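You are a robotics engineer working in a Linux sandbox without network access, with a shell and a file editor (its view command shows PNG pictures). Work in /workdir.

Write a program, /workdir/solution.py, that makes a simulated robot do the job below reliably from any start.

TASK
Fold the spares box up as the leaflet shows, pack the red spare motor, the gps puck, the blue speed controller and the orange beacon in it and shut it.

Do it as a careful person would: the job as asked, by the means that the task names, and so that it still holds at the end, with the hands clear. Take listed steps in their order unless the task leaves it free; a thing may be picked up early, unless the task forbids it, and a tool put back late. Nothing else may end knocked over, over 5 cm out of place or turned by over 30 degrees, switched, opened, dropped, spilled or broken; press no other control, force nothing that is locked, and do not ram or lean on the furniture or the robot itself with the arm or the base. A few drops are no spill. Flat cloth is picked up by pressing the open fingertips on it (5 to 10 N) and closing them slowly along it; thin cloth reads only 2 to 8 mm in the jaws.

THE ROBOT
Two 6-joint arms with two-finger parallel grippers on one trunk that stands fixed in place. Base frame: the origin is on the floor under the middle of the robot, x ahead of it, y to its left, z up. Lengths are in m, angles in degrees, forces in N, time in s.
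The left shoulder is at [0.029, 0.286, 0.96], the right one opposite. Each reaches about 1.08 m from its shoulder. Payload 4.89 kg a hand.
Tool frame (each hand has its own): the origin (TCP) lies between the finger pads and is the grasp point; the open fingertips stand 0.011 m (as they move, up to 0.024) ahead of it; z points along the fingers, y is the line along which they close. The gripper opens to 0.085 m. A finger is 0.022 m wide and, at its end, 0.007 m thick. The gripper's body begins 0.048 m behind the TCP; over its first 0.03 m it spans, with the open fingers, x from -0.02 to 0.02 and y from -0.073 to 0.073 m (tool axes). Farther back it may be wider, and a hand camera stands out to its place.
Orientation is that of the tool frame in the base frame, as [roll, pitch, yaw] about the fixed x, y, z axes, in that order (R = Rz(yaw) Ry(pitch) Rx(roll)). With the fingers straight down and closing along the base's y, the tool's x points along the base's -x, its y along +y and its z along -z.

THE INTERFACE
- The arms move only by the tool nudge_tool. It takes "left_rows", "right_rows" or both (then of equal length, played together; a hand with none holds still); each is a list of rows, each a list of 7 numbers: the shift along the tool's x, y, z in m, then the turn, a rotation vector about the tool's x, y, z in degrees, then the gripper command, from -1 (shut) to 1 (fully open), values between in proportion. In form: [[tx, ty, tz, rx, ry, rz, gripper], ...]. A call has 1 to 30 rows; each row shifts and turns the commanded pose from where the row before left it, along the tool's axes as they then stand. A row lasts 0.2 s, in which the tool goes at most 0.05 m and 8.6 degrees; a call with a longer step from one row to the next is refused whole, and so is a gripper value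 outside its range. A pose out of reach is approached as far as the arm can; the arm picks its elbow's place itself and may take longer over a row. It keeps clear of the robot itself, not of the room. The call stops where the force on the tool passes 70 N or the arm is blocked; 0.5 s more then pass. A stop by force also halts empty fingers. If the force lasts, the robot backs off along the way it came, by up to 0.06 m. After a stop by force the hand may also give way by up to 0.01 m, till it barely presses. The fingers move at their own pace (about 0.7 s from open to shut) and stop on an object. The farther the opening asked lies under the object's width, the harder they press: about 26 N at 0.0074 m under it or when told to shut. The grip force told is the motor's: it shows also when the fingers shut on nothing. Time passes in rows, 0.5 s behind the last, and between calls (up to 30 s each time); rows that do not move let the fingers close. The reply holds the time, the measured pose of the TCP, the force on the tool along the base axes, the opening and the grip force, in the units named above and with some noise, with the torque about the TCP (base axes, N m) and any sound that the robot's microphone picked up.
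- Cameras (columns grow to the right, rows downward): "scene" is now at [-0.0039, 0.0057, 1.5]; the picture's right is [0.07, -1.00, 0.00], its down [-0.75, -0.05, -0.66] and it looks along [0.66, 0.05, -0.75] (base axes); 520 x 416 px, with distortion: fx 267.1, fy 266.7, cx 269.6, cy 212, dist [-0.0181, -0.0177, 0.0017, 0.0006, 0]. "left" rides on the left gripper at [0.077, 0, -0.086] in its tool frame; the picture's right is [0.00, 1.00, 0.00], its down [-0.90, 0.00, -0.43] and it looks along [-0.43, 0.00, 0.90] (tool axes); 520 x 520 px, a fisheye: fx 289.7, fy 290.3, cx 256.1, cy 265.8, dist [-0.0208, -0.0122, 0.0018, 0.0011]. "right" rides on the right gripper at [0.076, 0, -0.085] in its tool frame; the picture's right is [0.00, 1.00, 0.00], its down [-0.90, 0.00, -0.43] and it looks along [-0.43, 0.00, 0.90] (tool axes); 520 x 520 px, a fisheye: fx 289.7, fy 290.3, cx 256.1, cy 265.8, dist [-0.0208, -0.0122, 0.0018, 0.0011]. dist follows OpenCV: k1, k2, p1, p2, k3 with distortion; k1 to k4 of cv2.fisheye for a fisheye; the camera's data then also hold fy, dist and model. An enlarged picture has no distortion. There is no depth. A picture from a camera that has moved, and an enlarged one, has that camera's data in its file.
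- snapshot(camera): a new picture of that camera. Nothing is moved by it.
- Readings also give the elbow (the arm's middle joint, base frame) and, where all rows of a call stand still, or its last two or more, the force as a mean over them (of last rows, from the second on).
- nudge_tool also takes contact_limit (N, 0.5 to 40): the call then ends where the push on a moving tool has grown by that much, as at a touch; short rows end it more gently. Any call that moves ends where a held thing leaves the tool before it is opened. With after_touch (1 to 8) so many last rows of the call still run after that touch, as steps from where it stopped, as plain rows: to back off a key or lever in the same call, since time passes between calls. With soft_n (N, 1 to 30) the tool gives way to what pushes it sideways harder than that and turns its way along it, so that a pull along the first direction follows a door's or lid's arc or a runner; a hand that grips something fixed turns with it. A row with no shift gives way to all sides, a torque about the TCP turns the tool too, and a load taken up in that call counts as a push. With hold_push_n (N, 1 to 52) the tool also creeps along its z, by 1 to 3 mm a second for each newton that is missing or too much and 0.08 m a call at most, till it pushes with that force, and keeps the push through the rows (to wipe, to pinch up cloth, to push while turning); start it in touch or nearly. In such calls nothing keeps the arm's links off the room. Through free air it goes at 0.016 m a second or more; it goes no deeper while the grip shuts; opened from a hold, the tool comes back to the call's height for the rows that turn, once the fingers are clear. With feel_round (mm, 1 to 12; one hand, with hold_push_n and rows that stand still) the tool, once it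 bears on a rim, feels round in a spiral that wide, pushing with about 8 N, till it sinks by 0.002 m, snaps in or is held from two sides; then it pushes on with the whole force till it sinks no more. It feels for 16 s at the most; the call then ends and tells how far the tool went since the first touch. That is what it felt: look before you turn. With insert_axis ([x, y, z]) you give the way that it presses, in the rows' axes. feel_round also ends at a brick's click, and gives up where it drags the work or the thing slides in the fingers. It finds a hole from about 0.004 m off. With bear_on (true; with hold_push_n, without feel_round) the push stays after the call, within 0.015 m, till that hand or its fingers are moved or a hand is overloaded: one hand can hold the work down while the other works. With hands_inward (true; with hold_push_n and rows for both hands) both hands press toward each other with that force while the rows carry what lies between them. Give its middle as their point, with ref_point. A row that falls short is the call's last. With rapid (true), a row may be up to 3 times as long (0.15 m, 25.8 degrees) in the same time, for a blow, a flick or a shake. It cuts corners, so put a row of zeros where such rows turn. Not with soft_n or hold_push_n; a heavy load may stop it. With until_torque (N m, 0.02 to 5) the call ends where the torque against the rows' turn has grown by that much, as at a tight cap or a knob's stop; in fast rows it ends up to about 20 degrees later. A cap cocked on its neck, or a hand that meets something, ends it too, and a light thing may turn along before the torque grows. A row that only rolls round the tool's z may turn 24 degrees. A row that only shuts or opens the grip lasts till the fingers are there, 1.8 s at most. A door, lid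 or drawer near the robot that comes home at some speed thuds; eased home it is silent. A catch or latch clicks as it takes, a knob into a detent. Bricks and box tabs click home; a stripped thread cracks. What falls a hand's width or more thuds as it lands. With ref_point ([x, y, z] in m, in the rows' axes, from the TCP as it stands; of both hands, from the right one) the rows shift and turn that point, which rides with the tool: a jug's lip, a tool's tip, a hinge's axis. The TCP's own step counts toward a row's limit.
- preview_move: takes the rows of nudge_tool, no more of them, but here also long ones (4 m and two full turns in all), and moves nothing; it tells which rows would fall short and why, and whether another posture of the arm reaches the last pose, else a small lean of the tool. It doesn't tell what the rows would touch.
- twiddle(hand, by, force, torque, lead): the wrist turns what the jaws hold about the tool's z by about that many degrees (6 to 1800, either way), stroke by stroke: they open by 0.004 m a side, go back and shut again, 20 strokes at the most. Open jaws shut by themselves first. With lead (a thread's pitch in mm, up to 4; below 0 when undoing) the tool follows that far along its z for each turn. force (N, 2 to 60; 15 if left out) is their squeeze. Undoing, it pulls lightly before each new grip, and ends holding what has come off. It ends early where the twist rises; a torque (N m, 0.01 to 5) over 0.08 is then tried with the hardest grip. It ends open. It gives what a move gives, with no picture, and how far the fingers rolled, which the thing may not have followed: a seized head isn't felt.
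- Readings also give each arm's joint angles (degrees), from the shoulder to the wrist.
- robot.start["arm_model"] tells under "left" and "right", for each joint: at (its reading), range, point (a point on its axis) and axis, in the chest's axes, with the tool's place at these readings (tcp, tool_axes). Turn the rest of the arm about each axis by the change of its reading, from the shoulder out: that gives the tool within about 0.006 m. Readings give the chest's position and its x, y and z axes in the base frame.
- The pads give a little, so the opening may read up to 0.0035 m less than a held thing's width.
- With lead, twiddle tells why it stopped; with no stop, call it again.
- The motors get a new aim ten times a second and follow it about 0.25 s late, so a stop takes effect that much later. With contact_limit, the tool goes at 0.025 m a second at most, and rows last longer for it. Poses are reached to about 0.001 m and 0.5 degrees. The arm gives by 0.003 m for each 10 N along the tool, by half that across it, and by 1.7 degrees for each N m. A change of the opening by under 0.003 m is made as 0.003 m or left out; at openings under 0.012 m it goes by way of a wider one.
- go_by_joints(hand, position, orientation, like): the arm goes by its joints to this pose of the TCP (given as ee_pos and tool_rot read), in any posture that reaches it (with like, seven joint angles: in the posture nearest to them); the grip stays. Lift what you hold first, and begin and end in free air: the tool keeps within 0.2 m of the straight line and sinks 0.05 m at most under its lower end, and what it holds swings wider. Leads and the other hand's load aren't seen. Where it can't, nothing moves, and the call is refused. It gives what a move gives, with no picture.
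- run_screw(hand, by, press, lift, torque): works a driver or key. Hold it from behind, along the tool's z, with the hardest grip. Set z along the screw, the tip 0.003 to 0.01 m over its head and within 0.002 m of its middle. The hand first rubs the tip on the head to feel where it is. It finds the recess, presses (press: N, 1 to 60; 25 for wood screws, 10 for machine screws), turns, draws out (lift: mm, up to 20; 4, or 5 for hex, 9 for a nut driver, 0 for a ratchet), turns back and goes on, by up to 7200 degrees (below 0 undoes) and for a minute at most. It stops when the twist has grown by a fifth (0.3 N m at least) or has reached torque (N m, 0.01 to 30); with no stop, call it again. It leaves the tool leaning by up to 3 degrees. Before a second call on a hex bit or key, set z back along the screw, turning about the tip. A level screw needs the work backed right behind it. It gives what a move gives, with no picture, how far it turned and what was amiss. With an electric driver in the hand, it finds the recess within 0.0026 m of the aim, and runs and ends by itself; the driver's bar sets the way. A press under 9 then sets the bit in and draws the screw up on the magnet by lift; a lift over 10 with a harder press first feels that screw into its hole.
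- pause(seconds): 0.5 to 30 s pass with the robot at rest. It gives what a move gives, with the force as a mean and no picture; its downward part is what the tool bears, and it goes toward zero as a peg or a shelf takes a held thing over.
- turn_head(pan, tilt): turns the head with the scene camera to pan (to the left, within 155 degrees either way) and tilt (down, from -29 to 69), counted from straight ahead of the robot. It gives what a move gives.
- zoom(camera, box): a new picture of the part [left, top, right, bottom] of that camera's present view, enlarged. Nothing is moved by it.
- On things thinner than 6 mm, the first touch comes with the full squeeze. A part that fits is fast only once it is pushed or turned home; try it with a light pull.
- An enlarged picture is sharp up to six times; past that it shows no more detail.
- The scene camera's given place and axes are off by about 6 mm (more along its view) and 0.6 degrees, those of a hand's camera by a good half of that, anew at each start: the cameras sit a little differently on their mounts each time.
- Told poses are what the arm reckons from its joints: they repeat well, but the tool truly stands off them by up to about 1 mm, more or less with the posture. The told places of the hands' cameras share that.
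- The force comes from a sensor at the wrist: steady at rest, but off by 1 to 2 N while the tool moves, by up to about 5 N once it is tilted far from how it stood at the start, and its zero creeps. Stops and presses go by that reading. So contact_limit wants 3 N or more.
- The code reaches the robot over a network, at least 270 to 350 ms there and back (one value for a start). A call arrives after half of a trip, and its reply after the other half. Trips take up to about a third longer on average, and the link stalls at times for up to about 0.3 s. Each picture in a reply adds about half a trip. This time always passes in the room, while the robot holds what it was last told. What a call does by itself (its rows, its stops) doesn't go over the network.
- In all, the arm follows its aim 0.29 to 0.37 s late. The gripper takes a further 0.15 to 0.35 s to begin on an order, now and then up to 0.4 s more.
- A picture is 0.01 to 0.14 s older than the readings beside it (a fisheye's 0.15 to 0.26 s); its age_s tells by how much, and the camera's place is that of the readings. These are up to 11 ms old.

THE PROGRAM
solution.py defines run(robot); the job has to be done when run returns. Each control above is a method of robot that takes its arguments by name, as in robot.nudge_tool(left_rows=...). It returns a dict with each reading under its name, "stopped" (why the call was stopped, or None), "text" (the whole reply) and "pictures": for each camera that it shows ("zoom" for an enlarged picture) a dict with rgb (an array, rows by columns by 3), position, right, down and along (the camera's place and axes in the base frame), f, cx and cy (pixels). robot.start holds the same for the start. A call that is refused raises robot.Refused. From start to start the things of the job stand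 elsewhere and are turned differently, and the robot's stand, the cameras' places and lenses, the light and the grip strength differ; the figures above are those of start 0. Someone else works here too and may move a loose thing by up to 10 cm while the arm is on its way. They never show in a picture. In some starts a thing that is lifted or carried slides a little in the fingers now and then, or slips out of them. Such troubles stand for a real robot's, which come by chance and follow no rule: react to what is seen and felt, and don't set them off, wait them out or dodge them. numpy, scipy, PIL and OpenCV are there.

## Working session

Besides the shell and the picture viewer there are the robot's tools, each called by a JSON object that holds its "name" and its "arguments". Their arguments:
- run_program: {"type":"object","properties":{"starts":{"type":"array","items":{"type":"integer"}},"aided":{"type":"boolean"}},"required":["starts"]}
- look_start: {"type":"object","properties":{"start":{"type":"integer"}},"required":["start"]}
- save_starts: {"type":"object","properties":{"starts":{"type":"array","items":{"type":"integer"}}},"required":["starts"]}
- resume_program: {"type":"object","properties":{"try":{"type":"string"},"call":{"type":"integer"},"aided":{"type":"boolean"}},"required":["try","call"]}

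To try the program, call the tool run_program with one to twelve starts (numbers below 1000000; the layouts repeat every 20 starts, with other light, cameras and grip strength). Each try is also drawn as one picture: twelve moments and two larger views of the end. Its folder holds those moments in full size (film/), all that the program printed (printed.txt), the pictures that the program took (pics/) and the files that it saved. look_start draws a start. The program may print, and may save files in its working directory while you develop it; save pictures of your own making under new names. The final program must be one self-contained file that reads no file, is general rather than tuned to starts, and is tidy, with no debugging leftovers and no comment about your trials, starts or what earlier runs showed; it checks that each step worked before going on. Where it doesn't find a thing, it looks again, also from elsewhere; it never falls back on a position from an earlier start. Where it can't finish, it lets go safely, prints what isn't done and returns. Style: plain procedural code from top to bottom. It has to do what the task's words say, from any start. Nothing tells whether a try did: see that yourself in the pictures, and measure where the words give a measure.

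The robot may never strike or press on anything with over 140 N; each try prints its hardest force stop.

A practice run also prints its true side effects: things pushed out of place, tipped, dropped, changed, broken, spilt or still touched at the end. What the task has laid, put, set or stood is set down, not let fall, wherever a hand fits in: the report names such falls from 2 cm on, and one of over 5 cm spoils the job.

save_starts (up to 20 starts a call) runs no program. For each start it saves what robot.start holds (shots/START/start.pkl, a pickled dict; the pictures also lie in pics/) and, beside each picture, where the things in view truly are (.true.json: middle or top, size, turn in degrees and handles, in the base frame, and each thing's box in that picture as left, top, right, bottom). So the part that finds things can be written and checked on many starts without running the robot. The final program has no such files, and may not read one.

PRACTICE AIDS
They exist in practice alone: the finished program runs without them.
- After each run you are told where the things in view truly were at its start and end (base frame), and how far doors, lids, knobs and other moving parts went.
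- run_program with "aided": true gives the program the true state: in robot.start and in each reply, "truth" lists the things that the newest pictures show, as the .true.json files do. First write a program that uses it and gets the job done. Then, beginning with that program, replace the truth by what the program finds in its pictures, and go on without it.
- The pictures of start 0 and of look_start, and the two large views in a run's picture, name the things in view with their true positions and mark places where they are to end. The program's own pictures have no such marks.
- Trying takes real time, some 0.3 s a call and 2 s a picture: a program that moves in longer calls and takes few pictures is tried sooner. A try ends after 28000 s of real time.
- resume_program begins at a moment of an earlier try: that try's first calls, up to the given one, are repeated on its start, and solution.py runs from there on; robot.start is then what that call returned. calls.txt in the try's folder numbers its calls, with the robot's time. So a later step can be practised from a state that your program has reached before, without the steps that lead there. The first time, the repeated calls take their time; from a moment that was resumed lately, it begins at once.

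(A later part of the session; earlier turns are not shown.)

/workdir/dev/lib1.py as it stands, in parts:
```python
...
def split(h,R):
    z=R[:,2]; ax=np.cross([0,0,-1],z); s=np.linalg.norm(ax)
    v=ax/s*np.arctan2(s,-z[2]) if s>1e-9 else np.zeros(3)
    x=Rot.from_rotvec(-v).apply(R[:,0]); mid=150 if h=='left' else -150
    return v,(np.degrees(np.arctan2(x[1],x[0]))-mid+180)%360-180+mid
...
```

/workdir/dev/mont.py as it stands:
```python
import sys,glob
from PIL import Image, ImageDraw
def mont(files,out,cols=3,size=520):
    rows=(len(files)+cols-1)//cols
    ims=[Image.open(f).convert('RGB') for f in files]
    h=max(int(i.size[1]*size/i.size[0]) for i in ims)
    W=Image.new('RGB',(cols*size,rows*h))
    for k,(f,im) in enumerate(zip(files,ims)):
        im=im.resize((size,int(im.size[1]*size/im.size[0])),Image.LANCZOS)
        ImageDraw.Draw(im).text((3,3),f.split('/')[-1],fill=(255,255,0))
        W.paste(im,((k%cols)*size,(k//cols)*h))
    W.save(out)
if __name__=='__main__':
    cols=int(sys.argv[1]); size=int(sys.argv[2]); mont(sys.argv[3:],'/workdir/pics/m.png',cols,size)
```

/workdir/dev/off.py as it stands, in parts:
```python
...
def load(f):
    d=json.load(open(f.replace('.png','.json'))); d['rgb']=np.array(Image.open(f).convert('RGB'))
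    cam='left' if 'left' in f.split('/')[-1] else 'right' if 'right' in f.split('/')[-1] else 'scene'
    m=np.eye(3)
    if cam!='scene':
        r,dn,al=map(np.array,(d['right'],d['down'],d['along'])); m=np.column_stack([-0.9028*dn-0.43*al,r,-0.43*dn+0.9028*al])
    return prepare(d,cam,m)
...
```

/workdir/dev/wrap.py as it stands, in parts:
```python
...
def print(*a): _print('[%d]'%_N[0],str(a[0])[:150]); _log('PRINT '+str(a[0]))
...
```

```bash
cd /workdir; cat > dev/t67.py <<'E'
import sys,glob,pickle,numpy as np
for pat in sys.argv[1:]:
  for d in sorted(glob.glob(pat)):
    last={}; box=None
    for f in sorted(glob.glob(d+'/st_*.pkl')):
        S=pickle.load(open(f,'rb')); T=S['truth'] or {}
        if 'spares box' in T: box=T['spares box']
        for n in ('red spare motor','gps puck','blue speed controller','orange beacon'):
            if n in T and box: last[n]=(np.array(T[n]['centre'])-box['centre'])*1000,T[n].get('tilt')
    print(d[5:],' '.join('%s %s%s'%(n.split()[0],np.round(v[0]).astype(int).tolist(),' tilt %s'%v[1] if v[1] else '') for n,v in last.items()))
E
python3 dev/t67.py 'runs/058*' 'runs/065*' 'runs/066*'; for r in 058_start315:354 058_start319:326 065_start310:340; do d=${r%:*}; n=${r#*:}; echo == $d; awk -F'[][ ]' -v n=$n '$2>=n-8 && $2<=n+8' runs/$d/log.txt | grep -v "SURVEY\|locate" | cut -c1-170; done
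```

```text
058_start310 red [-38, -38, 13] gps [27, -29, 11] blue [-37, 26, 10] orange [29, 28, 11]
058_start312 red [-38, -37, 13] gps [28, -30, 11] blue [-38, 26, 10] orange [30, 30, 11]
058_start313 red [-37, -39, 13] gps [28, -30, 11] blue [-36, 26, 10] orange [29, 28, 11]
058_start314 red [-37, -38, 13] gps [28, -28, 11] blue [-37, 26, 10] orange [27, 30, 11]
058_start315 red [-37, -38, 13] gps [29, -28, 11] blue [-38, 24, 10] orange [28, 31, 11]
058_start316 red [-36, -38, 13] gps [28, -31, 11] blue [-36, 28, 10] orange [30, 29, 11]
058_start317 red [-38, -35, 13] gps [27, -28, 11] blue [-39, 25, 10] orange [27, 26, 11]
058_start318 red [-36, -37, 13] gps [29, -31, 11] blue [-34, 26, 10] orange [30, 29, 11]
058_start319 red [-36, -37, 13] gps [27, -31, 11] blue [-39, 25, 10] orange [27, 31, 11]
058_start330 red [-35, -41, 13] gps [29, -30, 11] blue [-37, 22, 10] orange [28, 29, 11]
065_start310 red [-37, -37, 13] gps [28, -28, 11] blue [-37, 26, 10] orange [28, 29, 11]
065_start321 red [-39, 31, 13] gps [28, 29, 11] blue [-38, -25, 10] orange [29, -28, 11]
065_start323 red [-36, -40, 13] gps [28, -31, 11] blue [-37, 27, 10] orange [28, 30, 11]
065_start325 red [-40, -36, 13] gps [28, -29, 11] blue [-39, 25, 10] orange [27, 29, 11]
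065_start327 red [-36, -39, 13] gps [28, -29, 11] blue [-37, 27, 10] orange [29, 30, 11]
065_start328 red [-37, 33, 13] gps [28, 28, 11] blue [-31, -28, 10] orange [33, -28, 11]
066_start321 red [-38, 32, 13] gps [29, 30, 11] blue [-38, -24, 10] orange [28, -28, 11]
066_start322 red [-39, -39, 13] gps [29, -30, 11] blue [-37, 23, 10] orange [28, 29, 11]
066_start323 red [-35, -39, 13] gps [29, -30, 11] blue [-38, 25, 10] orange [28, 30, 11]
066_start324 red [-39, -41, 13] gps [28, -31, 11] blue [-37, 24, 10] orange [29, 30, 11]
066_start326 red [-38, -38, 13] gps [28, -31, 11] blue [-36, 24, 10] orange [29, 29, 11]
066_start328 red [-38, 32, 13] gps [29, 27, 11] blue [-37, -24, 10] orange [28, -28, 11]
066_start329 red [-37, 34, 13] gps [29, 29, 11] blue [-38, -23, 10] orange [28, -30, 11]
== 058_start315
[346 748] SPARE red left1 True at 468,-6 err -0.1,-2.8,0.0 true [0.468, -0.003, 0.754] tilt 0
[346 748] SPARE white left1 True at 534,5 err -0.5,-0.5,-0.0 true [0.535, 0.006, 0.752] tilt 0
[346 748] SPARE blue left1 True at 468,58 err 0.4,-0.4,0.0 true [0.468, 0.058, 0.751] tilt 0
[346 748] SPARE orange left1 False true [0.708, 0.128, 0.749] tilt 0
[347 754] travel:545<stand_aside:560 |l 53.7,-365.4,241.4 e -0.1,0.0,1.4 F 0.6,-0.5,0.8 w0 |r 58.1,435.4,239.0 e -0.7,0.8,-1.0 F -1.0,-0.2,-0.1 w0
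[348 754] SPARE orange scene1 True at 708,130 err 0.4,1.9,0.9 true [0.708, 0.128, 0.749] tilt 0
[349 758] travel:545<look_at:845 |l -203.5,-93.5,75.3 e -0.4,0.0,0.3 F -0.3,-0.6,0.6 w50 |r 58.4,434.2,239.1 e -0.4,-0.4,-0.9 F -1.1,-0.3,-0.4 w0
[350 758] SPARE orange left1 True at 708,130 err -0.4,1.6,0.6 true [0.708, 0.128, 0.749] tilt 0
[351 760] pick_up:871<pack:1322 |l -201.7,-93.5,75.1 e 0.4,-0.1,0.1 F 0.6,-0.9,0.6 w50
[352 764] pick_up:880<pack:1322 |l -201.8,-93.3,4.3 e 0.3,-0.0,-1.4 F -0.0,-0.5,0.6 w50
[353 766] pick_up:882<pack:1322 |l -201.8,-93.3,1.3 e 0.3,-0.0,-1.2 F -0.1,-0.5,0.7 w0
[354 769] pick_up:884<pack:1322 |l -201.8,-93.3,4.6 e 0.3,-0.0,-1.1 F -0.1,-0.5,0.7 w50
[354 769] PRINT While packing: the grip missed the orange beacon.
[355 774] travel:545<stand_back:664 |l -0.0,-39.7,214.3 e -0.0,0.4,-0.7 F -0.2,-1.3,0.9 w0 |r -0.1,190.9,215.1 e -0.1,0.9,0.1 F -1.2,-0.1,-0.4 w0
[358 774] SPARE red left1 True at 468,-6 err -0.0,-3.1,0.0 true [0.468, -0.003, 0.754] tilt 0
[358 774] SPARE white left1 True at 534,5 err -0.6,-0.8,-0.0 true [0.535, 0.006, 0.752] tilt 0
[358 774] SPARE blue left1 True at 469,57 err 0.5,-0.9,0.4 true [0.468, 0.058, 0.751] tilt 0
[358 774] SPARE orange left1 False true [0.661, 0.055, 0.749] tilt 0
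[359 780] travel:545<stand_aside:560 |l 53.7,-366.0,240.5 e -0.2,-0.5,0.5 F -0.0,-0.5,0.5 w0 |r 60.0,434.0,241.0 e 1.3,-0.5,1.0 F -1.0,-0.5,-0.2 w0
[360 780] SPARE orange scene1 True at 663,57 err 1.8,2.1,-0.7 true [0.661, 0.055, 0.749] tilt 0
[361 785] travel:545<look_at:845 |l -155.6,-20.0,74.6 e 1.2,1.1,-0.4 F -0.4,-0.4,0.4 w50 |r 57.9,434.9,240.2 e -0.8,0.3,0.2 F -0.9,-0.1,-0.1 w0
[362 785] SPARE orange left1 True at 661,57 err -0.1,1.7,0.6 true [0.661, 0.055, 0.749] tilt 0
== 058_start319
[318 697] SPARE red left1 True at 537,19 err -1.2,-3.2,0.0 true [0.538, 0.022, 0.754] tilt 0
[318 697] SPARE white left1 True at 600,26 err -1.2,-1.7,-0.0 true [0.601, 0.028, 0.752] tilt 0
[318 697] SPARE blue left1 True at 535,82 err -0.3,-0.6,0.0 true [0.535, 0.083, 0.751] tilt 0
[318 697] SPARE orange left1 False true [0.664, 0.276, 0.749] tilt 0
[319 703] travel:545<stand_aside:560 |l 118.5,-343.3,241.1 e -0.6,0.2,1.1 F -0.4,0.8,-0.1 w0 |r 128.8,457.0,240.9 e 0.2,0.2,0.9 F 0.2,-0.9,-0.5 w0
[320 703] SPARE orange scene1 True at 662,276 err -1.9,-0.4,-1.9 true [0.664, 0.276, 0.749] tilt 0
[321 707] travel:545<look_at:845 |l -90.5,-215.4,74.3 e 0.9,1.1,-0.7 F -0.4,0.6,-0.2 w50 |r 128.3,456.6,239.8 e -0.3,0.0,-0.2 F 0.1,-0.7,0.2 w0
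[322 707] SPARE orange left1 True at 664,277 err -0.3,0.9,-0.1 true [0.664, 0.276, 0.749] tilt 0
[323 708] pick_up:871<pack:1322 |l -93.0,-218.1,75.3 e -0.3,-0.5,0.3 F 0.2,0.9,0.4 w50
[324 712] pick_up:880<pack:1322 |l -92.9,-218.1,5.4 e -0.2,-0.5,-0.3 F 0.0,0.4,0.7 w50
[325 715] pick_up:882<pack:1322 |l -92.9,-218.1,2.2 e -0.2,-0.5,-0.3 F 0.1,0.5,0.3 w0
[326 718] pick_up:884<pack:1322 |l -92.9,-218.1,5.4 e -0.2,-0.5,-0.3 F 0.1,0.4,0.3 w50
[326 718] PRINT While packing: the grip missed the orange beacon.
[327 724] travel:545<stand_back:664 |l -0.7,-41.0,215.5 e -0.8,-1.1,0.5 F -0.1,0.4,0.1 w0 |r 1.2,189.9,214.5 e 1.2,-0.3,-0.5 F 0.4,0.3,0.0 w0
[330 724] SPARE red left1 True at 537,19 err -0.9,-3.3,0.0 true [0.538, 0.022, 0.754] tilt 0
[330 724] SPARE white left1 True at 600,26 err -0.9,-1.7,-0.0 true [0.601, 0.028, 0.752] tilt 0
[330 724] SPARE blue left1 True at 535,81 err 0.1,-1.5,-0.1 true [0.535, 0.083, 0.751] tilt 0
[330 724] SPARE orange left1 False true [0.573, 0.3, 0.749] tilt 0
[331 729] travel:545<stand_aside:560 |l 120.0,-343.1,238.9 e 0.6,0.3,-1.1 F 0.3,1.4,-0.2 w0 |r 128.5,456.8,238.5 e -0.1,0.4,-1.5 F 0.4,-0.5,0.3 w0
[332 729] SPARE orange scene1 True at 572,299 err -1.4,-1.0,0.8 true [0.573, 0.3, 0.749] tilt 0
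[333 733] travel:545<look_at:845 |l -0.6,-241.3,74.1 e 0.3,-0.3,-0.9 F -0.6,0.8,-0.3 w50 |r 128.5,456.5,239.7 e -0.3,-0.1,-0.3 F 0.1,-0.7,0.1 w0
[334 733] SPARE orange left1 True at 573,301 err -0.1,1.1,0.6 true [0.573, 0.3, 0.749] tilt 0
== 065_start310
[332 739] SPARE red left1 True at 537,53 err -1.7,-3.7,0.0 true [0.539, 0.057, 0.754] tilt 0
[332 739] SPARE white left1 True at 603,64 err -1.3,-2.4,-0.0 true [0.604, 0.066, 0.752] tilt 0
[332 739] SPARE blue left1 False true [0.724, -0.239, 0.748] tilt 0
[332 739] SPARE orange left1 False true [0.722, 0.331, 0.749] tilt 0
[333 745] move:1522<travel:545 |l 123.9,-307.9,238.9 e -0.1,-0.1,-1.1 F 0.6,0.7,0.3 w0 |r 128.8,492.2,242.2 e 0.6,-0.1,2.2 F -0.2,0.0,0.1 w0
[334 745] SPARE blue scene1 True at 722,-237 err -2.2,1.6,0.8 true [0.724, -0.239, 0.748] tilt 0
[334 745] SPARE orange scene1 True at 722,330 err 0.4,-0.9,-1.5 true [0.722, 0.331, 0.749] tilt 0
[335 749] move:1522<travel:545 |l 123.8,-307.8,239.9 e -0.2,0.0,-0.1 F 0.5,0.6,0.3 w0 |r -143.8,330.2,74.9 e 0.6,-0.8,-0.1 F -1.1,-0.2,-0.7 w48
[336 749] SPARE blue right1 True at 723,-240 err -1.5,-1.1,0.5 true [0.724, -0.239, 0.748] tilt 0
[337 751] move:1522<pick_up:871 |r -144.6,334.2,74.4 e 0.4,0.5,-0.6 F -0.0,-0.5,-0.3 w48
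[338 754] move:1522<pick_up:880 |r -145.4,333.2,4.5 e -0.3,-0.5,-0.9 F 0.2,-0.2,-0.2 w48
[339 758] move:1522<pick_up:882 |r -145.4,333.2,1.7 e -0.3,-0.5,-0.9 F 0.0,-0.1,-0.2 w0
[340 760] move:1522<pick_up:884 |r -145.4,333.2,4.5 e -0.3,-0.5,-0.9 F 0.1,-0.1,-0.2 w48
[340 760] PRINT While packing: the grip missed the blue speed controller.
[341 765] move:1522<travel:545 |l 1.4,-39.9,213.9 e 1.2,0.1,-1.1 F 0.3,0.2,0.3 w0 |r 0.3,190.7,214.9 e 0.3,0.7,-0.1 F -0.6,-0.3,-0.2 w0
[344 765] SPARE red left1 True at 538,54 err -1.5,-3.3,0.0 true [0.539, 0.057, 0.754] tilt 0
[344 765] SPARE white left1 True at 603,64 err -1.1,-2.1,-0.0 true [0.604, 0.066, 0.752] tilt 0
[344 765] SPARE blue left1 False true [0.786, -0.25, 0.748] tilt 0
[344 765] SPARE orange left1 False true [0.722, 0.331, 0.749] tilt 0
[345 771] move:1522<travel:545 |l 122.4,-308.2,239.4 e -1.5,-0.6,-0.6 F 0.1,1.0,0.4 w0 |r 126.6,492.7,240.0 e -1.6,0.5,0.0 F -0.5,-0.2,-0.2 w0
[346 771] SPARE blue scene1 True at 782,-247 err -3.5,3.0,0.8 true [0.786, -0.25, 0.748] tilt 0
[346 771] SPARE orange scene1 True at 722,330 err 0.4,-0.8,-1.8 true [0.722, 0.331, 0.749] tilt 0
[347 775] move:1522<travel:545 |l 124.8,-307.5,240.4 e 0.7,0.4,0.4 F 0.4,0.4,0.7 w0 |r -204.5,342.5,72.9 e 0.6,1.3,-2.1 F -1.0,-0.3,-0.4 w48
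[348 775] SPARE blue right1 True at 784,-250 err -2.0,-0.3,0.5 true [0.786, -0.25, 0.748] tilt 0
```

```bash
cd /workdir; awk -F'[][ ]' '$2>=330 && $2<=385' runs/065_start328/log.txt | grep -v "SURVEY\|locate\|travel" | cut -c1-190
```

```text
[331 686] SPARE blue scene1 True at 745,321 err -0.3,-1.5,1.2 true [0.745, 0.323, 0.748] tilt 0
[331 686] SPARE orange scene1 True at 757,101 err 1.0,0.3,-2.2 true [0.756, 0.101, 0.749] tilt 0
[333 690] SPARE blue left1 True at 746,324 err 0.7,0.7,-0.2 true [0.745, 0.323, 0.748] tilt 0
[334 692] move:1522<pick_up:871 |l -217.4,395.7,75.3 e 0.3,0.2,0.3 F 1.4,0.2,0.6 w48
[335 696] move:1522<pick_up:880 |l -217.5,395.1,5.4 e 0.2,-0.4,-0.0 F 0.9,-0.1,1.1 w48
[336 698] move:1522<pick_up:882 |l -217.6,395.1,2.9 e 0.1,-0.4,0.3 F 0.9,-0.3,1.2 w28
[337 701] move:1522<carry:905 |l -130.9,297.9,98.5 e 0.0,0.0,0.0 F 0.1,-0.0,0.3 w0 TROUBLE stopped in row 11 (left hand): the held thing left the tool 
[337 701] PRINT While packing: stopped in row 11 (left hand): the held thing left the tool.
[341 705] SPARE red right1 True at 489,-37 err -0.5,3.4,-0.0 true [0.489, -0.04, 0.754] tilt 0
[341 705] SPARE white right1 True at 555,-42 err 0.6,2.2,0.0 true [0.554, -0.044, 0.752] tilt 0
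[341 705] SPARE blue right1 False true [0.662, 0.235, 0.748] tilt 0
[341 705] SPARE orange right1 False true [0.756, 0.101, 0.749] tilt 0
[343 711] SPARE blue scene1 True at 662,234 err -0.1,-0.7,2.7 true [0.662, 0.235, 0.748] tilt 0
[343 711] SPARE orange scene1 True at 757,101 err 1.1,0.3,-2.2 true [0.756, 0.101, 0.749] tilt 0
[345 714] SPARE blue left1 True at 662,236 err 0.1,0.7,-0.5 true [0.662, 0.235, 0.748] tilt 0
[346 716] move:1522<pick_up:871 |l -134.1,307.3,75.0 e 0.3,0.3,0.0 F 0.7,0.7,0.6 w48
[347 720] move:1522<pick_up:880 |l -134.3,307.2,5.5 e 0.1,0.2,0.1 F 0.0,0.5,1.1 w48
[348 722] move:1522<pick_up:882 |l -134.3,307.2,2.7 e 0.1,0.2,0.1 F 0.0,0.7,1.0 w28
[349 728] heard: thud in move:487<move:1473
[349 728] move:1522<carry:905 |l -78.1,23.7,91.1 e 0.0,0.0,0.0 F 0.6,0.4,1.0 w0 TROUBLE stopped in row 24 (left hand): the held thing left the tool 
[349 728] PRINT While packing: stopped in row 24 (left hand): the held thing left the tool.
[353 733] SPARE red right1 True at 489,-37 err -0.4,3.4,-0.0 true [0.489, -0.04, 0.754] tilt 0
[353 733] SPARE white right1 True at 555,-42 err 0.7,2.0,0.0 true [0.554, -0.044, 0.752] tilt 0
[353 733] SPARE blue right1 False true [0.641, -0.04, 0.748] tilt 0
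[353 733] SPARE orange right1 False true [0.756, 0.101, 0.749] tilt 0
[355 738] SPARE blue scene1 False true [0.641, -0.04, 0.748] tilt 0
[361 745] SPARE blue left4 True at 643,-36 err 2.4,4.3,0.1 true [0.641, -0.04, 0.748] tilt 0
[361 745] SPARE orange scene1 True at 757,101 err 1.0,0.3,-2.2 true [0.756, 0.101, 0.749] tilt 0
[363 750] SPARE blue right1 True at 640,-40 err -1.4,0.0,-0.3 true [0.641, -0.04, 0.748] tilt 0
[365 756] move:1522<pick_up:871 |r -112.7,31.1,74.8 e -0.1,-0.2,-0.2 F 0.6,0.2,0.2 w48
[366 758] move:1522<draw_clear:858 |r -116.8,31.4,71.9 e -0.2,-0.0,-0.3 F 0.7,-0.2,0.4 w0
[367 764] move:1522<touch_down:581 |r -117.2,31.7,17.0 e -0.6,0.4,0.0 F 0.4,-0.3,0.6 w0 True
[368 766] move:1522<draw_clear:860 |r -141.9,31.4,16.9 e -0.3,-0.0,-0.1 F 2.3,0.1,3.3 w0
[369 768] move:1522<draw_clear:861 |r -141.5,31.8,75.6 e 0.1,0.4,-1.4 F 0.3,-0.1,-0.3 w0
[369 768] PRINT While packing: the blue speed controller had to be drawn clear.
[373 772] SPARE red right1 True at 489,-37 err -0.2,3.5,-0.0 true [0.489, -0.04, 0.754] tilt 0
[373 772] SPARE white right1 True at 555,-42 err 0.8,2.0,0.0 true [0.554, -0.044, 0.752] tilt 0
[373 772] SPARE blue right1 False true [0.662, -0.04, 0.748] tilt 0
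[373 772] SPARE orange right1 False true [0.756, 0.101, 0.749] tilt 0
[375 777] SPARE blue scene1 False true [0.662, -0.04, 0.748] tilt 0
[381 785] SPARE blue left4 True at 664,-35 err 2.4,4.5,0.2 true [0.662, -0.04, 0.748] tilt 0
[381 785] SPARE orange scene1 True at 757,101 err 1.0,0.3,-2.2 true [0.756, 0.101, 0.749] tilt 0
[383 789] SPARE blue right1 True at 665,-39 err 3.1,0.9,-1.2 true [0.662, -0.04, 0.748] tilt 0
[384 790] move:1522<pick_up:871 |r -138.0,32.2,75.4 e -0.0,-0.1,0.4 F 0.7,0.3,0.2 w72
[385 794] move:1522<pick_up:880 |r -138.2,32.5,8.3 e -0.2,0.2,0.2 F 0.7,-0.1,0.1 w72
```

```bash
cd /workdir; cmp solution.py final.py && cmp final.py dev/final_v4.py && echo same; wc -l solution.py; cat dev/inbox.py; ls runs | tail -15
```

```text
same
1438 solution.py
"""last look into the box before the lid is shut, per run"""
import sys,glob,os,re
sys.path.insert(0,'/workdir/dev')
from mont import mont
out=[]
for run in sys.argv[1:]:
    fs=sorted(glob.glob(run+'/pics/*.png'),key=lambda f:int(os.path.basename(f).split('_')[0]))
    num=lambda f:int(os.path.basename(f).split('_')[0])
    best=None
    for i in range(len(fs)-2):
        a,b,c=fs[i:i+3]
        if 'zoom' in a and 'zoom' not in b and num(b)==num(a)+1 and 'zoom' in c and num(c)<=num(b)+3: best=b
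    out.append(best); print(run,best)
mont(out,'/workdir/pics/m.png',4,400)
063_start310
064_start310
065_start310
065_start321
065_start323
065_start325
065_start327
065_start328
066_start321
066_start322
066_start323
066_start324
066_start326
066_start328
066_start329
```

{"name": "run_program", "arguments": {"starts": [400,401,402,403,404,405,406,407,408,409,410,411], "aided": false}}

```text
start 400: the program ran to its end; ended at 828 s after 377 calls; force stops 0; side effects: none; picture: runs/067_start400/film.png
truly, at the start (base frame, m): spares box middle [0.698, -0.055, 0.741], turned 5.0 degrees; red spare motor middle [0.729, -0.283, 0.751], turned 52.0 degrees; spares box inside top [0.698, -0.053, 0.743], turned 5.0 degrees; gps puck middle [0.532, -0.303, 0.749], turned 104.0 degrees; blue speed controller middle [0.825, 0.25, 0.748], turned 11.0 degrees; orange beacon middle [0.528, 0.295, 0.749], turned 56.0 degrees; spares box left lid wing middle [0.577, 0.137, 0.741], turned to 0.0 degrees (shut 90.0, open 0.0); spares box inner wall middle [0.711, -0.211, 0.741], turned to 0.0 degrees (shut 90.0, open 0.0); spares box left back ear middle [0.575, 0.037, 0.741], turned to 0.0 degrees (shut 90.0, open 0.0); spares box left front ear middle [0.591, -0.166, 0.741], turned to -0.0 degrees (shut 90.0, open 0.0); spares box wall top middle [0.709, -0.183, 0.741], turned to -0.0 degrees (shut 90.0, open 0.0); spares box lid middle [0.683, 0.142, 0.741], turned to 0.0 degrees (shut 90.0, open 0.0); spares box lid flap middle [0.675, 0.233, 0.741], turned to 0.0 degrees (shut 90.0, open 0.0); spares box front wall middle [0.706, -0.155, 0.741], turned to -0.0 degrees (shut 90.0, open 0.0); spares box back wall middle [0.69, 0.046, 0.741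], turned to -0.0 degrees (shut 90.0, open 0.0); spares box left side middle [0.583, -0.064, 0.741], turned to 0.0 degrees (shut 90.0, open 0.0)
truly, at the end (base frame, m): spares box wall top middle [0.573, -0.143, 0.791], turned to 88.0 degrees (shut 90.0, open 0.0); spares box front wall middle [0.573, -0.147, 0.766], turned to 89.4 degrees (shut 90.0, open 0.0); spares box inner wall middle [0.574, -0.139, 0.767], turned to 91.2 degrees (shut 90.0, open 0.0); spares box lid flap middle [0.574, -0.135, 0.769], turned to 86.8 degrees (shut 90.0, open 0.0); orange push-on propeller middle [0.607, 0.675, 0.761], turned 0.0 degrees; spares box left side middle [0.482, -0.069, 0.766], turned to 89.5 degrees (shut 90.0, open 0.0); spares box left lid wing middle [0.49, -0.065, 0.772], turned to 100.4 degrees (shut 90.0, open 0.0); spares box lid middle [0.574, -0.063, 0.79], turned to 92.9 degrees (shut 90.0, open 0.0); green push-on propeller middle [0.657, 0.675, 0.761], turned 0.0 degrees
truly, parts that move: spares box left lid wing turns from 90 (shut) to 0 (open) degrees: 0 at the start, 0 to 169.8 on the way, 100.4 at the end; spares box inner wall turns from 90 (shut) to 0 (open) degrees: 0 at the start, 0 to 108.1 on the way, 91.2 at the end; spares box left back ear turns from 90 (shut) to 0 (open) degrees: 0 at the start, -24.5 to 152.6 on the way, 89.4 at the end; spares box left front ear turns from 90 (shut) to 0 (open) degrees: -0 at the start, -24.5 to 150.8 on the way, 89.6 at the end; spares box wall top turns from 90 (shut) to 0 (open) degrees: -0 at the start, -0 to 98.5 on the way, 88 at the end; spares box lid turns from 90 (shut) to 0 (open) degrees: 0 at the start, -0.1 to 92.9 on the way, 92.9 at the end; spares box lid flap turns from 90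 (shut) to 0 (open) degrees: 0 at the start, 0 to 98.1 on the way, 86.8 at the end; spares box front wall turns from 90 (shut) to 0 (open) degrees: -0 at the start, -0.2 to 90.6 on the way, 89.4 at the end

start 401: the program ran to its end; ended at 809 s after 361 calls; force stops 0; side effects: none; picture: runs/067_start401/film.png
truly, at the start (base frame, m): spares box middle [0.585, 0.008, 0.741], turned 31.0 degrees; red spare motor middle [0.59, -0.287, 0.751], turned -37.0 degrees; spares box inside top [0.584, 0.01, 0.743], turned 31.0 degrees; gps puck middle [0.797, -0.193, 0.749], turned 148.0 degrees; blue speed controller middle [0.829, 0.245, 0.748], turned -18.0 degrees; orange beacon middle [0.745, 0.293, 0.749], turned -22.0 degrees; spares box right lid wing middle [0.574, 0.234, 0.741], turned to 0.0 degrees (shut 90.0, open 0.0); spares box left front ear middle [0.537, -0.139, 0.741], turned to -0.0 degrees (shut 90.0, open 0.0); spares box lid flap middle [0.438, 0.257, 0.741], turned to 0.0 degrees (shut 90.0, open 0.0); spares box right back ear middle [0.634, 0.154, 0.741], turned to 0.0 degrees (shut 90.0, open 0.0); spares box lid middle [0.485, 0.178, 0.741], turned to -0.0 degrees (shut 90.0, open 0.0); spares box left side middle [0.485, -0.051, 0.741], turned to 0.0 degrees (shut 90.0, open 0.0); spares box wall top middle [0.65, -0.103, 0.741], turned to -0.0 degrees (shut 90.0, open 0.0); spares box inner wall middle [0.664, -0.127, 0.741], turned to -0.0 degrees (shut 90.0, open 0.0); spares box front wall middle [0.636, -0.079, 0.741], turned to -0.0 degrees (shut 90.0, open 0.0); spares box back wall middle [0.533, 0.095, 0.741], turned to -0.0 degrees (shut 90.0, open 0.0)
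truly, at the end (base frame, m): spares box wall top middle [0.575, -0.127, 0.791], turned to 87.4 degrees (shut 90.0, open 0.0); spares box front wall middle [0.575, -0.131, 0.766], turned to 89.4 degrees (shut 90.0, open 0.0); spares box inner wall middle [0.575, -0.123, 0.767], turned to 91.7 degrees (shut 90.0, open 0.0); spares box lid flap middle [0.575, -0.119, 0.769], turned to 86.5 degrees (shut 90.0, open 0.0); orange push-on propeller middle [0.607, 0.675, 0.761], turned 0.0 degrees; green push-on propeller middle [0.657, 0.675, 0.761], turned 0.0 degrees; spares box left side middle [0.483, -0.054, 0.766], turned to 89.8 degrees (shut 90.0, open 0.0); spares box left lid wing middle [0.491, -0.05, 0.771], turned to 99.8 degrees (shut 90.0, open 0.0); spares box lid middle [0.574, -0.047, 0.79], turned to 93.2 degrees (shut 90.0, open 0.0)
truly, parts that move: spares box right lid wing turns from 90 (shut) to 0 (open) degrees: 0 at the start, 0 to 170 on the way, 100.3 at the end; spares box left front ear turns from 90 (shut) to 0 (open) degrees: -0 at the start, -27.9 to 149.7 on the way, 89.6 at the end; spares box lid flap turns from 90 (shut) to 0 (open) degrees: 0 at the start, 0 to 97.9 on the way, 86.5 at the end; spares box right back ear turns from 90 (shut) to 0 (open) degrees: 0 at the start, -27.9 to 148.4 on the way, 89.4 at the end; spares box lid turns from 90 (shut) to 0 (open) degrees: -0 at the start, -0.1 to 93.2 on the way, 93.2 at the end; spares box left side turns from 90 (shut) to 0 (open) degrees: 0 at the start, 0 to 146.6 on the way, 89.8 at the end; spares box wall top turns from 90 (shut) to 0 (open) degrees: -0 at the start, -0 to 98.5 on the way, 87.4 at the end; spares box inner wall turns from 90 (shut) to 0 (open) degrees: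 -0 at the start, -0 to 108.6 on the way, 91.7 at the end

start 402: the program ran to its end; ended at 812 s after 357 calls; force stops 0; side effects: none; picture: runs/067_start402/film.png
truly, at the start (base frame, m): spares box middle [0.529, 0.071, 0.741], turned -176.0 degrees; red spare motor middle [0.662, -0.229, 0.751], turned 39.0 degrees; spares box inside top [0.529, 0.069, 0.743], turned -176.0 degrees; gps puck middle [0.754, -0.094, 0.749], turned -155.0 degrees; blue speed controller middle [0.755, 0.121, 0.748], turned 7.0 degrees; orange beacon middle [0.639, 0.31, 0.749], turned -103.0 degrees; spares box inner wall middle [0.519, 0.227, 0.741], turned to 0.0 degrees (shut 90.0, open 0.0); spares box wall top middle [0.521, 0.2, 0.741], turned to -0.0 degrees (shut 90.0, open 0.0); spares box front wall middle [0.523, 0.172, 0.741], turned to -0.0 degrees (shut 90.0, open 0.0); spares box lid flap middle [0.548, -0.217, 0.741], turned to 0.0 degrees (shut 90.0, open 0.0); spares box left front ear middle [0.638, 0.18, 0.741], turned to -0.0 degrees (shut 90.0, open 0.0); spares box right front ear middle [0.407, 0.166, 0.741], turned to -0.0 degrees (shut 90.0, open 0.0); spares box left lid wing middle [0.647, -0.122, 0.741], turned to 0.0 degrees (shut 90.0, open 0.0); spares box lid middle [0.542, -0.126, 0.741], turned to 0.0 degrees (shut 90.0, open 0.0); spares box right lid wing middle [0.436, -0.136, 0.741], turned to 0.0 degrees (shut 90.0, open 0.0); spares box left side middle [0.645, 0.078, 0.741], turned to 0.0 degrees (shut 90.0, open 0.0)
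truly, at the end (base frame, m): spares box middle [0.526, 0.066, 0.741], turned 179.0 degrees; spares box wall top middle [0.527, 0.14, 0.791], turned to 87.8 degrees (shut 90.0, open 0.0); spares box front wall middle [0.527, 0.143, 0.766], turned to 89.4 degrees (shut 90.0, open 0.0); spares box inner wall middle [0.527, 0.136, 0.767], turned to 91.4 degrees (shut 90.0, open 0.0); spares box lid flap middle [0.527, 0.131, 0.769], turned to 86.5 degrees (shut 90.0, open 0.0); spares box right side middle [0.434, 0.068, 0.766], turned to 89.5 degrees (shut 90.0, open 0.0); spares box right lid wing middle [0.442, 0.063, 0.771], turned to 99.2 degrees (shut 90.0, open 0.0); spares box lid middle [0.526, 0.059, 0.79], turned to 93.2 degrees (shut 90.0, open 0.0); orange push-on propeller middle [0.557, 0.725, 0.761], turned 0.0 degrees; green push-on propeller middle [0.607, 0.725, 0.761], turned 0.0 degrees; spares box left lid wing middle [0.61, 0.06, 0.771], turned to 100.7 degrees (shut 90.0, open 0.0); spares box left side middle [0.618, 0.065, 0.766], turned to 89.5 degrees (shut 90.0, open 0.0)
truly, parts that move: spares box inner wall turns from 90 (shut) to 0 (open) degrees: 0 at the start, 0 to 109.1 on the way, 91.4 at the end; spares box wall top turns from 90 (shut) to 0 (open) degrees: -0 at the start, -0 to 98.6 on the way, 87.8 at the end; spares box front wall turns from 90 (shut) to 0 (open) degrees: -0 at the start, -0.2 to 90.6 on the way, 89.4 at the end; spares box lid flap turns from 90 (shut) to 0 (open) degrees: 0 at the start, 0 to 99.4 on the way, 86.5 at the end; spares box left front ear turns from 90 (shut) to 0 (open) degrees: -0 at the start, -27.9 to 148.4 on the way, 89.6 at the end; spares box right front ear turns from 90 (shut) to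 0 (open) degrees: -0 at the start, -27.9 to 151.8 on the way, 89.6 at the end; spares box left lid wing turns from 90 (shut) to 0 (open) degrees: 0 at the start, 0 to 170.3 on the way, 100.7 at the end; spares box lid turns from 90 (shut) to 0 (open) degrees: 0 at the start, -0.1 to 93.2 on the way, 93.2 at the end
While packing: stopped in row 6 (right hand): the held thing left the tool.

start 403: the program ran to its end; ended at 854 s after 370 calls; force stops 0; side effects: none; picture: runs/067_start403/film.png
truly, at the start (base frame, m): spares box middle [0.553, 0.031, 0.741], turned -164.0 degrees; red spare motor middle [0.81, -0.299, 0.751], turned -40.0 degrees; spares box inside top [0.554, 0.029, 0.743], turned -164.0 degrees; gps puck middle [0.742, -0.266, 0.749], turned 166.0 degrees; blue speed controller middle [0.525, 0.279, 0.748], turned 13.0 degrees; orange beacon middle [0.698, 0.242, 0.749], turned -92.0 degrees; spares box right lid wing middle [0.506, -0.191, 0.741], turned to 0.0 degrees (shut 90.0, open 0.0); spares box lid flap middle [0.632, -0.247, 0.741], turned to 0.0 degrees (shut 90.0, open 0.0); spares box lid middle [0.607, -0.159, 0.741], turned to 0.0 degrees (shut 90.0, open 0.0); spares box right back ear middle [0.469, -0.097, 0.741], turned to 0.0 degrees (shut 90.0, open 0.0); spares box wall top middle [0.519, 0.155, 0.741], turned to -0.0 degrees (shut 90.0, open 0.0); spares box inner wall middle [0.511, 0.182, 0.741], turned to -0.0 degrees (shut 90.0, open 0.0); spares box front wall middle [0.526, 0.128, 0.741], turned to -0.0 degrees (shut 90.0, open 0.0); spares box left front ear middle [0.637, 0.161, 0.741], turned to -0.0 degrees (shut 90.0, open 0.0); spares box back wall middle [0.581, -0.067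, 0.741], turned to -0.0 degrees (shut 90.0, open 0.0); spares box right front ear middle [0.414, 0.098, 0.741], turned to -0.0 degrees (shut 90.0, open 0.0)
truly, at the end (base frame, m): spares box middle [0.573, 0.043, 0.741], turned -179.0 degrees; spares box inside top [0.573, 0.041, 0.743], turned -179.0 degrees; spares box wall top middle [0.572, 0.117, 0.791], turned to 87.6 degrees (shut 90.0, open 0.0); spares box front wall middle [0.572, 0.12, 0.766], turned to 89.4 degrees (shut 90.0, open 0.0); spares box inner wall middle [0.572, 0.113, 0.767], turned to 91.5 degrees (shut 90.0, open 0.0); spares box lid flap middle [0.572, 0.108, 0.768], turned to 86.3 degrees (shut 90.0, open 0.0); orange push-on propeller middle [0.607, 0.675, 0.761], turned 0.0 degrees; green push-on propeller middle [0.657, 0.675, 0.761], turned 0.0 degrees; spares box right side middle [0.481, 0.042, 0.766], turned to 89.6 degrees (shut 90.0, open 0.0); spares box right lid wing middle [0.489, 0.037, 0.771], turned to 100.1 degrees (shut 90.0, open 0.0); spares box lid middle [0.573, 0.036, 0.789], turned to 93.4 degrees (shut 90.0, open 0.0)
truly, parts that move: spares box right lid wing turns from 90 (shut) to 0 (open) degrees: 0 at the start, 0 to 169.3 on the way, 100.1 at the end; spares box lid flap turns from 90 (shut) to 0 (open) degrees: 0 at the start, 0 to 97.8 on the way, 86.3 at the end; spares box lid turns from 90 (shut) to 0 (open) degrees: 0 at the start, -0.1 to 93.4 on the way, 93.4 at the end; spares box right back ear turns from 90 (shut) to 0 (open) degrees: 0 at the start, -27.9 to 150.5 on the way, 89.4 at the end; spares box wall top turns from 90 (shut) to 0 (open) degrees: -0 at the start, -0 to 98.5 on the way, 87.6 at the end; spares box inner wall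 turns from 90 (shut) to 0 (open) degrees: -0 at the start, -0 to 108.6 on the way, 91.5 at the end; spares box front wall turns from 90 (shut) to 0 (open) degrees: -0 at the start, -0.2 to 90.6 on the way, 89.4 at the end; spares box left front ear turns from 90 (shut) to 0 (open) degrees: -0 at the start, -27.9 to 147.8 on the way, 89.6 at the end
While packing: stopped in row 7 (left hand): the held thing left the tool.

start 404: the program ran to its end; ended at 805 s after 359 calls; force stops 0; side effects: none; picture: runs/067_start404/film.png
truly, at the start (base frame, m): spares box middle [0.529, 0.025, 0.741], turned 154.0 degrees; red spare motor middle [0.584, -0.314, 0.751], turned 10.0 degrees; spares box inside top [0.528, 0.024, 0.743], turned 154.0 degrees; gps puck middle [0.725, -0.21, 0.749], turned -36.0 degrees; blue speed controller middle [0.5, 0.308, 0.748], turned -68.0 degrees; orange beacon middle [0.652, 0.247, 0.749], turned 10.0 degrees; spares box inner wall middle [0.597, 0.166, 0.741], turned to -0.0 degrees (shut 90.0, open 0.0); spares box wall top middle [0.585, 0.142, 0.741], turned to -0.0 degrees (shut 90.0, open 0.0); spares box front wall middle [0.573, 0.117, 0.741], turned to -0.0 degrees (shut 90.0, open 0.0); spares box left front ear middle [0.678, 0.067, 0.741], turned to -0.0 degrees (shut 90.0, open 0.0); spares box right front ear middle [0.469, 0.168, 0.741], turned to -0.0 degrees (shut 90.0, open 0.0); spares box left lid wing middle [0.536, -0.201, 0.741], turned to 0.0 degrees (shut 90.0, open 0.0); spares box left side middle [0.633, -0.025, 0.741], turned to 0.0 degrees (shut 90.0, open 0.0); spares box left back ear middle [0.589, -0.116, 0.741], turned to 0.0 degrees (shut 90.0, open 0.0); box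 leaflet middle [0.898, -0.114, 0.873], turned -90.0 degrees; spares box lid flap middle [0.403, -0.234, 0.741], turned to 0.0 degrees (shut 90.0, open 0.0)
truly, at the end (base frame, m): spares box middle [0.518, 0.058, 0.741], turned 179.0 degrees; orange push-on propeller middle [0.557, 0.625, 0.761], turned 0.0 degrees; spares box wall top middle [0.519, 0.131, 0.791], turned to 88.0 degrees (shut 90.0, open 0.0); spares box front wall middle [0.519, 0.135, 0.766], turned to 89.4 degrees (shut 90.0, open 0.0); green push-on propeller middle [0.607, 0.625, 0.761], turned 0.0 degrees; spares box inner wall middle [0.519, 0.127, 0.767], turned to 91.2 degrees (shut 90.0, open 0.0); spares box lid flap middle [0.519, 0.123, 0.769], turned to 86.8 degrees (shut 90.0, open 0.0); green push-on propeller middle [0.657, 0.625, 0.761], turned 0.0 degrees; spares box lid middle [0.518, 0.051, 0.79], turned to 92.9 degrees (shut 90.0, open 0.0); spares box right side middle [0.427, 0.059, 0.766], turned to 89.5 degrees (shut 90.0, open 0.0); spares box right lid wing middle [0.435, 0.054, 0.772], turned to 100.3 degrees (shut 90.0, open 0.0); propeller board middle [0.697, 0.625, 0.754], turned -90.0 degrees; gold thumb nut middle [0.762, 0.565, 0.759], turned 90.0 degrees; spares box left side middle [0.61, 0.057, 0.766], turned to 89.6 degrees (shut 90.0, open 0.0)
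truly, parts that move: spares box inner wall turns from 90 (shut) to 0 (open) degrees: -0 at the start, -0 to 108.9 on the way, 91.2 at the end; spares box wall top turns from 90 (shut) to 0 (open) degrees: -0 at the start, -0 to 98.5 on the way, 88 at the end; spares box front wall turns from 90 (shut) to 0 (open) degrees: -0 at the start, -0.2 to 90.6 on the way, 89.4 at the end; spares box left front ear turns from 90 (shut) to 0 (open) degrees: -0 at the start, -27.9 to 149.6 on the way, 89.6 at the end; spares box right front ear turns from 90 (shut) to 0 (open) degrees: -0 at the start, -26.8 to 150 on the way, 89.6 at the end; spares box left lid wing turns from 90 (shut) to 0 (open) degrees: 0 at the start, 0 to 170.6 on the way, 100.8 at the end; spares box left side turns from 90 (shut) to 0 (open) degrees: 0 at the start, 0 to 146.6 on the way, 89.6 at the end; spares box left back ear turns from 90 (shut) to 0 (open) degrees: 0 at the start, -27.9 to 149.9 on the way, 89.4 at the end

start 405: the program ran to its end; ended at 773 s after 354 calls; force stops 0; side effects: none; picture: runs/067_start405/film.png
truly, at the start (base frame, m): spares box middle [0.529, 0.059, 0.741], turned -175.0 degrees; red spare motor middle [0.683, -0.253, 0.751], turned 150.0 degrees; spares box inside top [0.529, 0.057, 0.743], turned -175.0 degrees; gps puck middle [0.581, -0.299, 0.749], turned 162.0 degrees; blue speed controller middle [0.661, 0.3, 0.748], turned 162.0 degrees; orange beacon middle [0.711, 0.162, 0.749], turned 106.0 degrees; spares box inner wall middle [0.514, 0.215, 0.741], turned to -0.0 degrees (shut 90.0, open 0.0); spares box left front ear middle [0.635, 0.172, 0.741], turned to -0.0 degrees (shut 90.0, open 0.0); spares box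 wall top middle [0.516, 0.187, 0.741], turned to -0.0 degrees (shut 90.0, open 0.0); spares box lid flap middle [0.556, -0.229, 0.741], turned to 0.0 degrees (shut 90.0, open 0.0); spares box front wall middle [0.519, 0.16, 0.741], turned to -0.0 degrees (shut 90.0, open 0.0); spares box lid middle [0.548, -0.138, 0.741], turned to 0.0 degrees (shut 90.0, open 0.0); spares box right lid wing middle [0.443, -0.151, 0.741], turned to 0.0 degrees (shut 90.0, open 0.0); spares box left lid wing middle [0.653, -0.131, 0.741], turned to 0.0 degrees (shut 90.0, open 0.0); gps mast middle [0.777, 0.617, 0.79], turned 90.0 degrees; box leaflet middle [0.861, 0.118, 0.873], turned -93.0 degrees
truly, at the end (base frame, m): spares box middle [0.51, 0.064, 0.741], turned -179.0 degrees; spares box inside top [0.51, 0.062, 0.743], turned -179.0 degrees; spares box wall top middle [0.509, 0.137, 0.791], turned to 87.3 degrees (shut 90.0, open 0.0); spares box front wall middle [0.509, 0.141, 0.766], turned to 89.4 degrees (shut 90.0, open 0.0); spares box inner wall middle [0.509, 0.134, 0.767], turned to 91.9 degrees (shut 90.0, open 0.0); spares box lid flap middle [0.509, 0.129, 0.768], turned to 86.4 degrees (shut 90.0, open 0.0); orange push-on propeller middle [0.507, 0.675, 0.761], turned 0.0 degrees; green push-on propeller middle [0.557, 0.675, 0.761], turned 0.0 degrees; green push-on propeller middle [0.607, 0.675, 0.761], turned 0.0 degrees; spares box lid middle [0.51, 0.057, 0.79], turned to 93.2 degrees (shut 90.0, open 0.0); spares box right lid wing middle [0.427, 0.058, 0.771], turned to 100.9 degrees (shut 90.0, open 0.0); spares box right side middle [0.418, 0.062, 0.766], turned to 89.4 degrees (shut 90.0, open 0.0); orange push-on propeller middle [0.657,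 0.675, 0.761], turned 0.0 degrees; propeller board middle [0.647, 0.675, 0.754], turned -90.0 degrees; gps mast middle [0.777, 0.617, 0.79], turned 90.0 degrees; spares box left side middle [0.602, 0.065, 0.766], turned to 89.4 degrees (shut 90.0, open 0.0)
truly, parts that move: spares box inner wall turns from 90 (shut) to 0 (open) degrees: -0 at the start, -0 to 109.5 on the way, 91.9 at the end; spares box left front ear turns from 90 (shut) to 0 (open) degrees: -0 at the start, -24.3 to 148.5 on the way, 89.6 at the end; spares box wall top turns from 90 (shut) to 0 (open) degrees: -0 at the start, -0 to 98.6 on the way, 87.3 at the end; spares box lid flap turns from 90 (shut) to 0 (open) degrees: 0 at the start, 0 to 98.6 on the way, 86.4 at the end; spares box front wall turns from 90 (shut) to 0 (open) degrees: -0 at the start, -0.2 to 90.7 on the way, 89.4 at the end; spares box lid turns from 90 (shut) to 0 (open) degrees: 0 at the start, -0.1 to 93.2 on the way, 93.2 at the end; spares box right lid wing turns from 90 (shut) to 0 (open) degrees: 0 at the start, 0 to 170.6 on the way, 100.9 at the end; spares box left lid wing turns from 90 (shut) to 0 (open) degrees: 0 at the start, 0 to 170.6 on the way, 100.8 at the end

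start 406: the program ran to its end; ended at 928 s after 431 calls; force stops 0; side effects: none; picture: runs/067_start406/film.png
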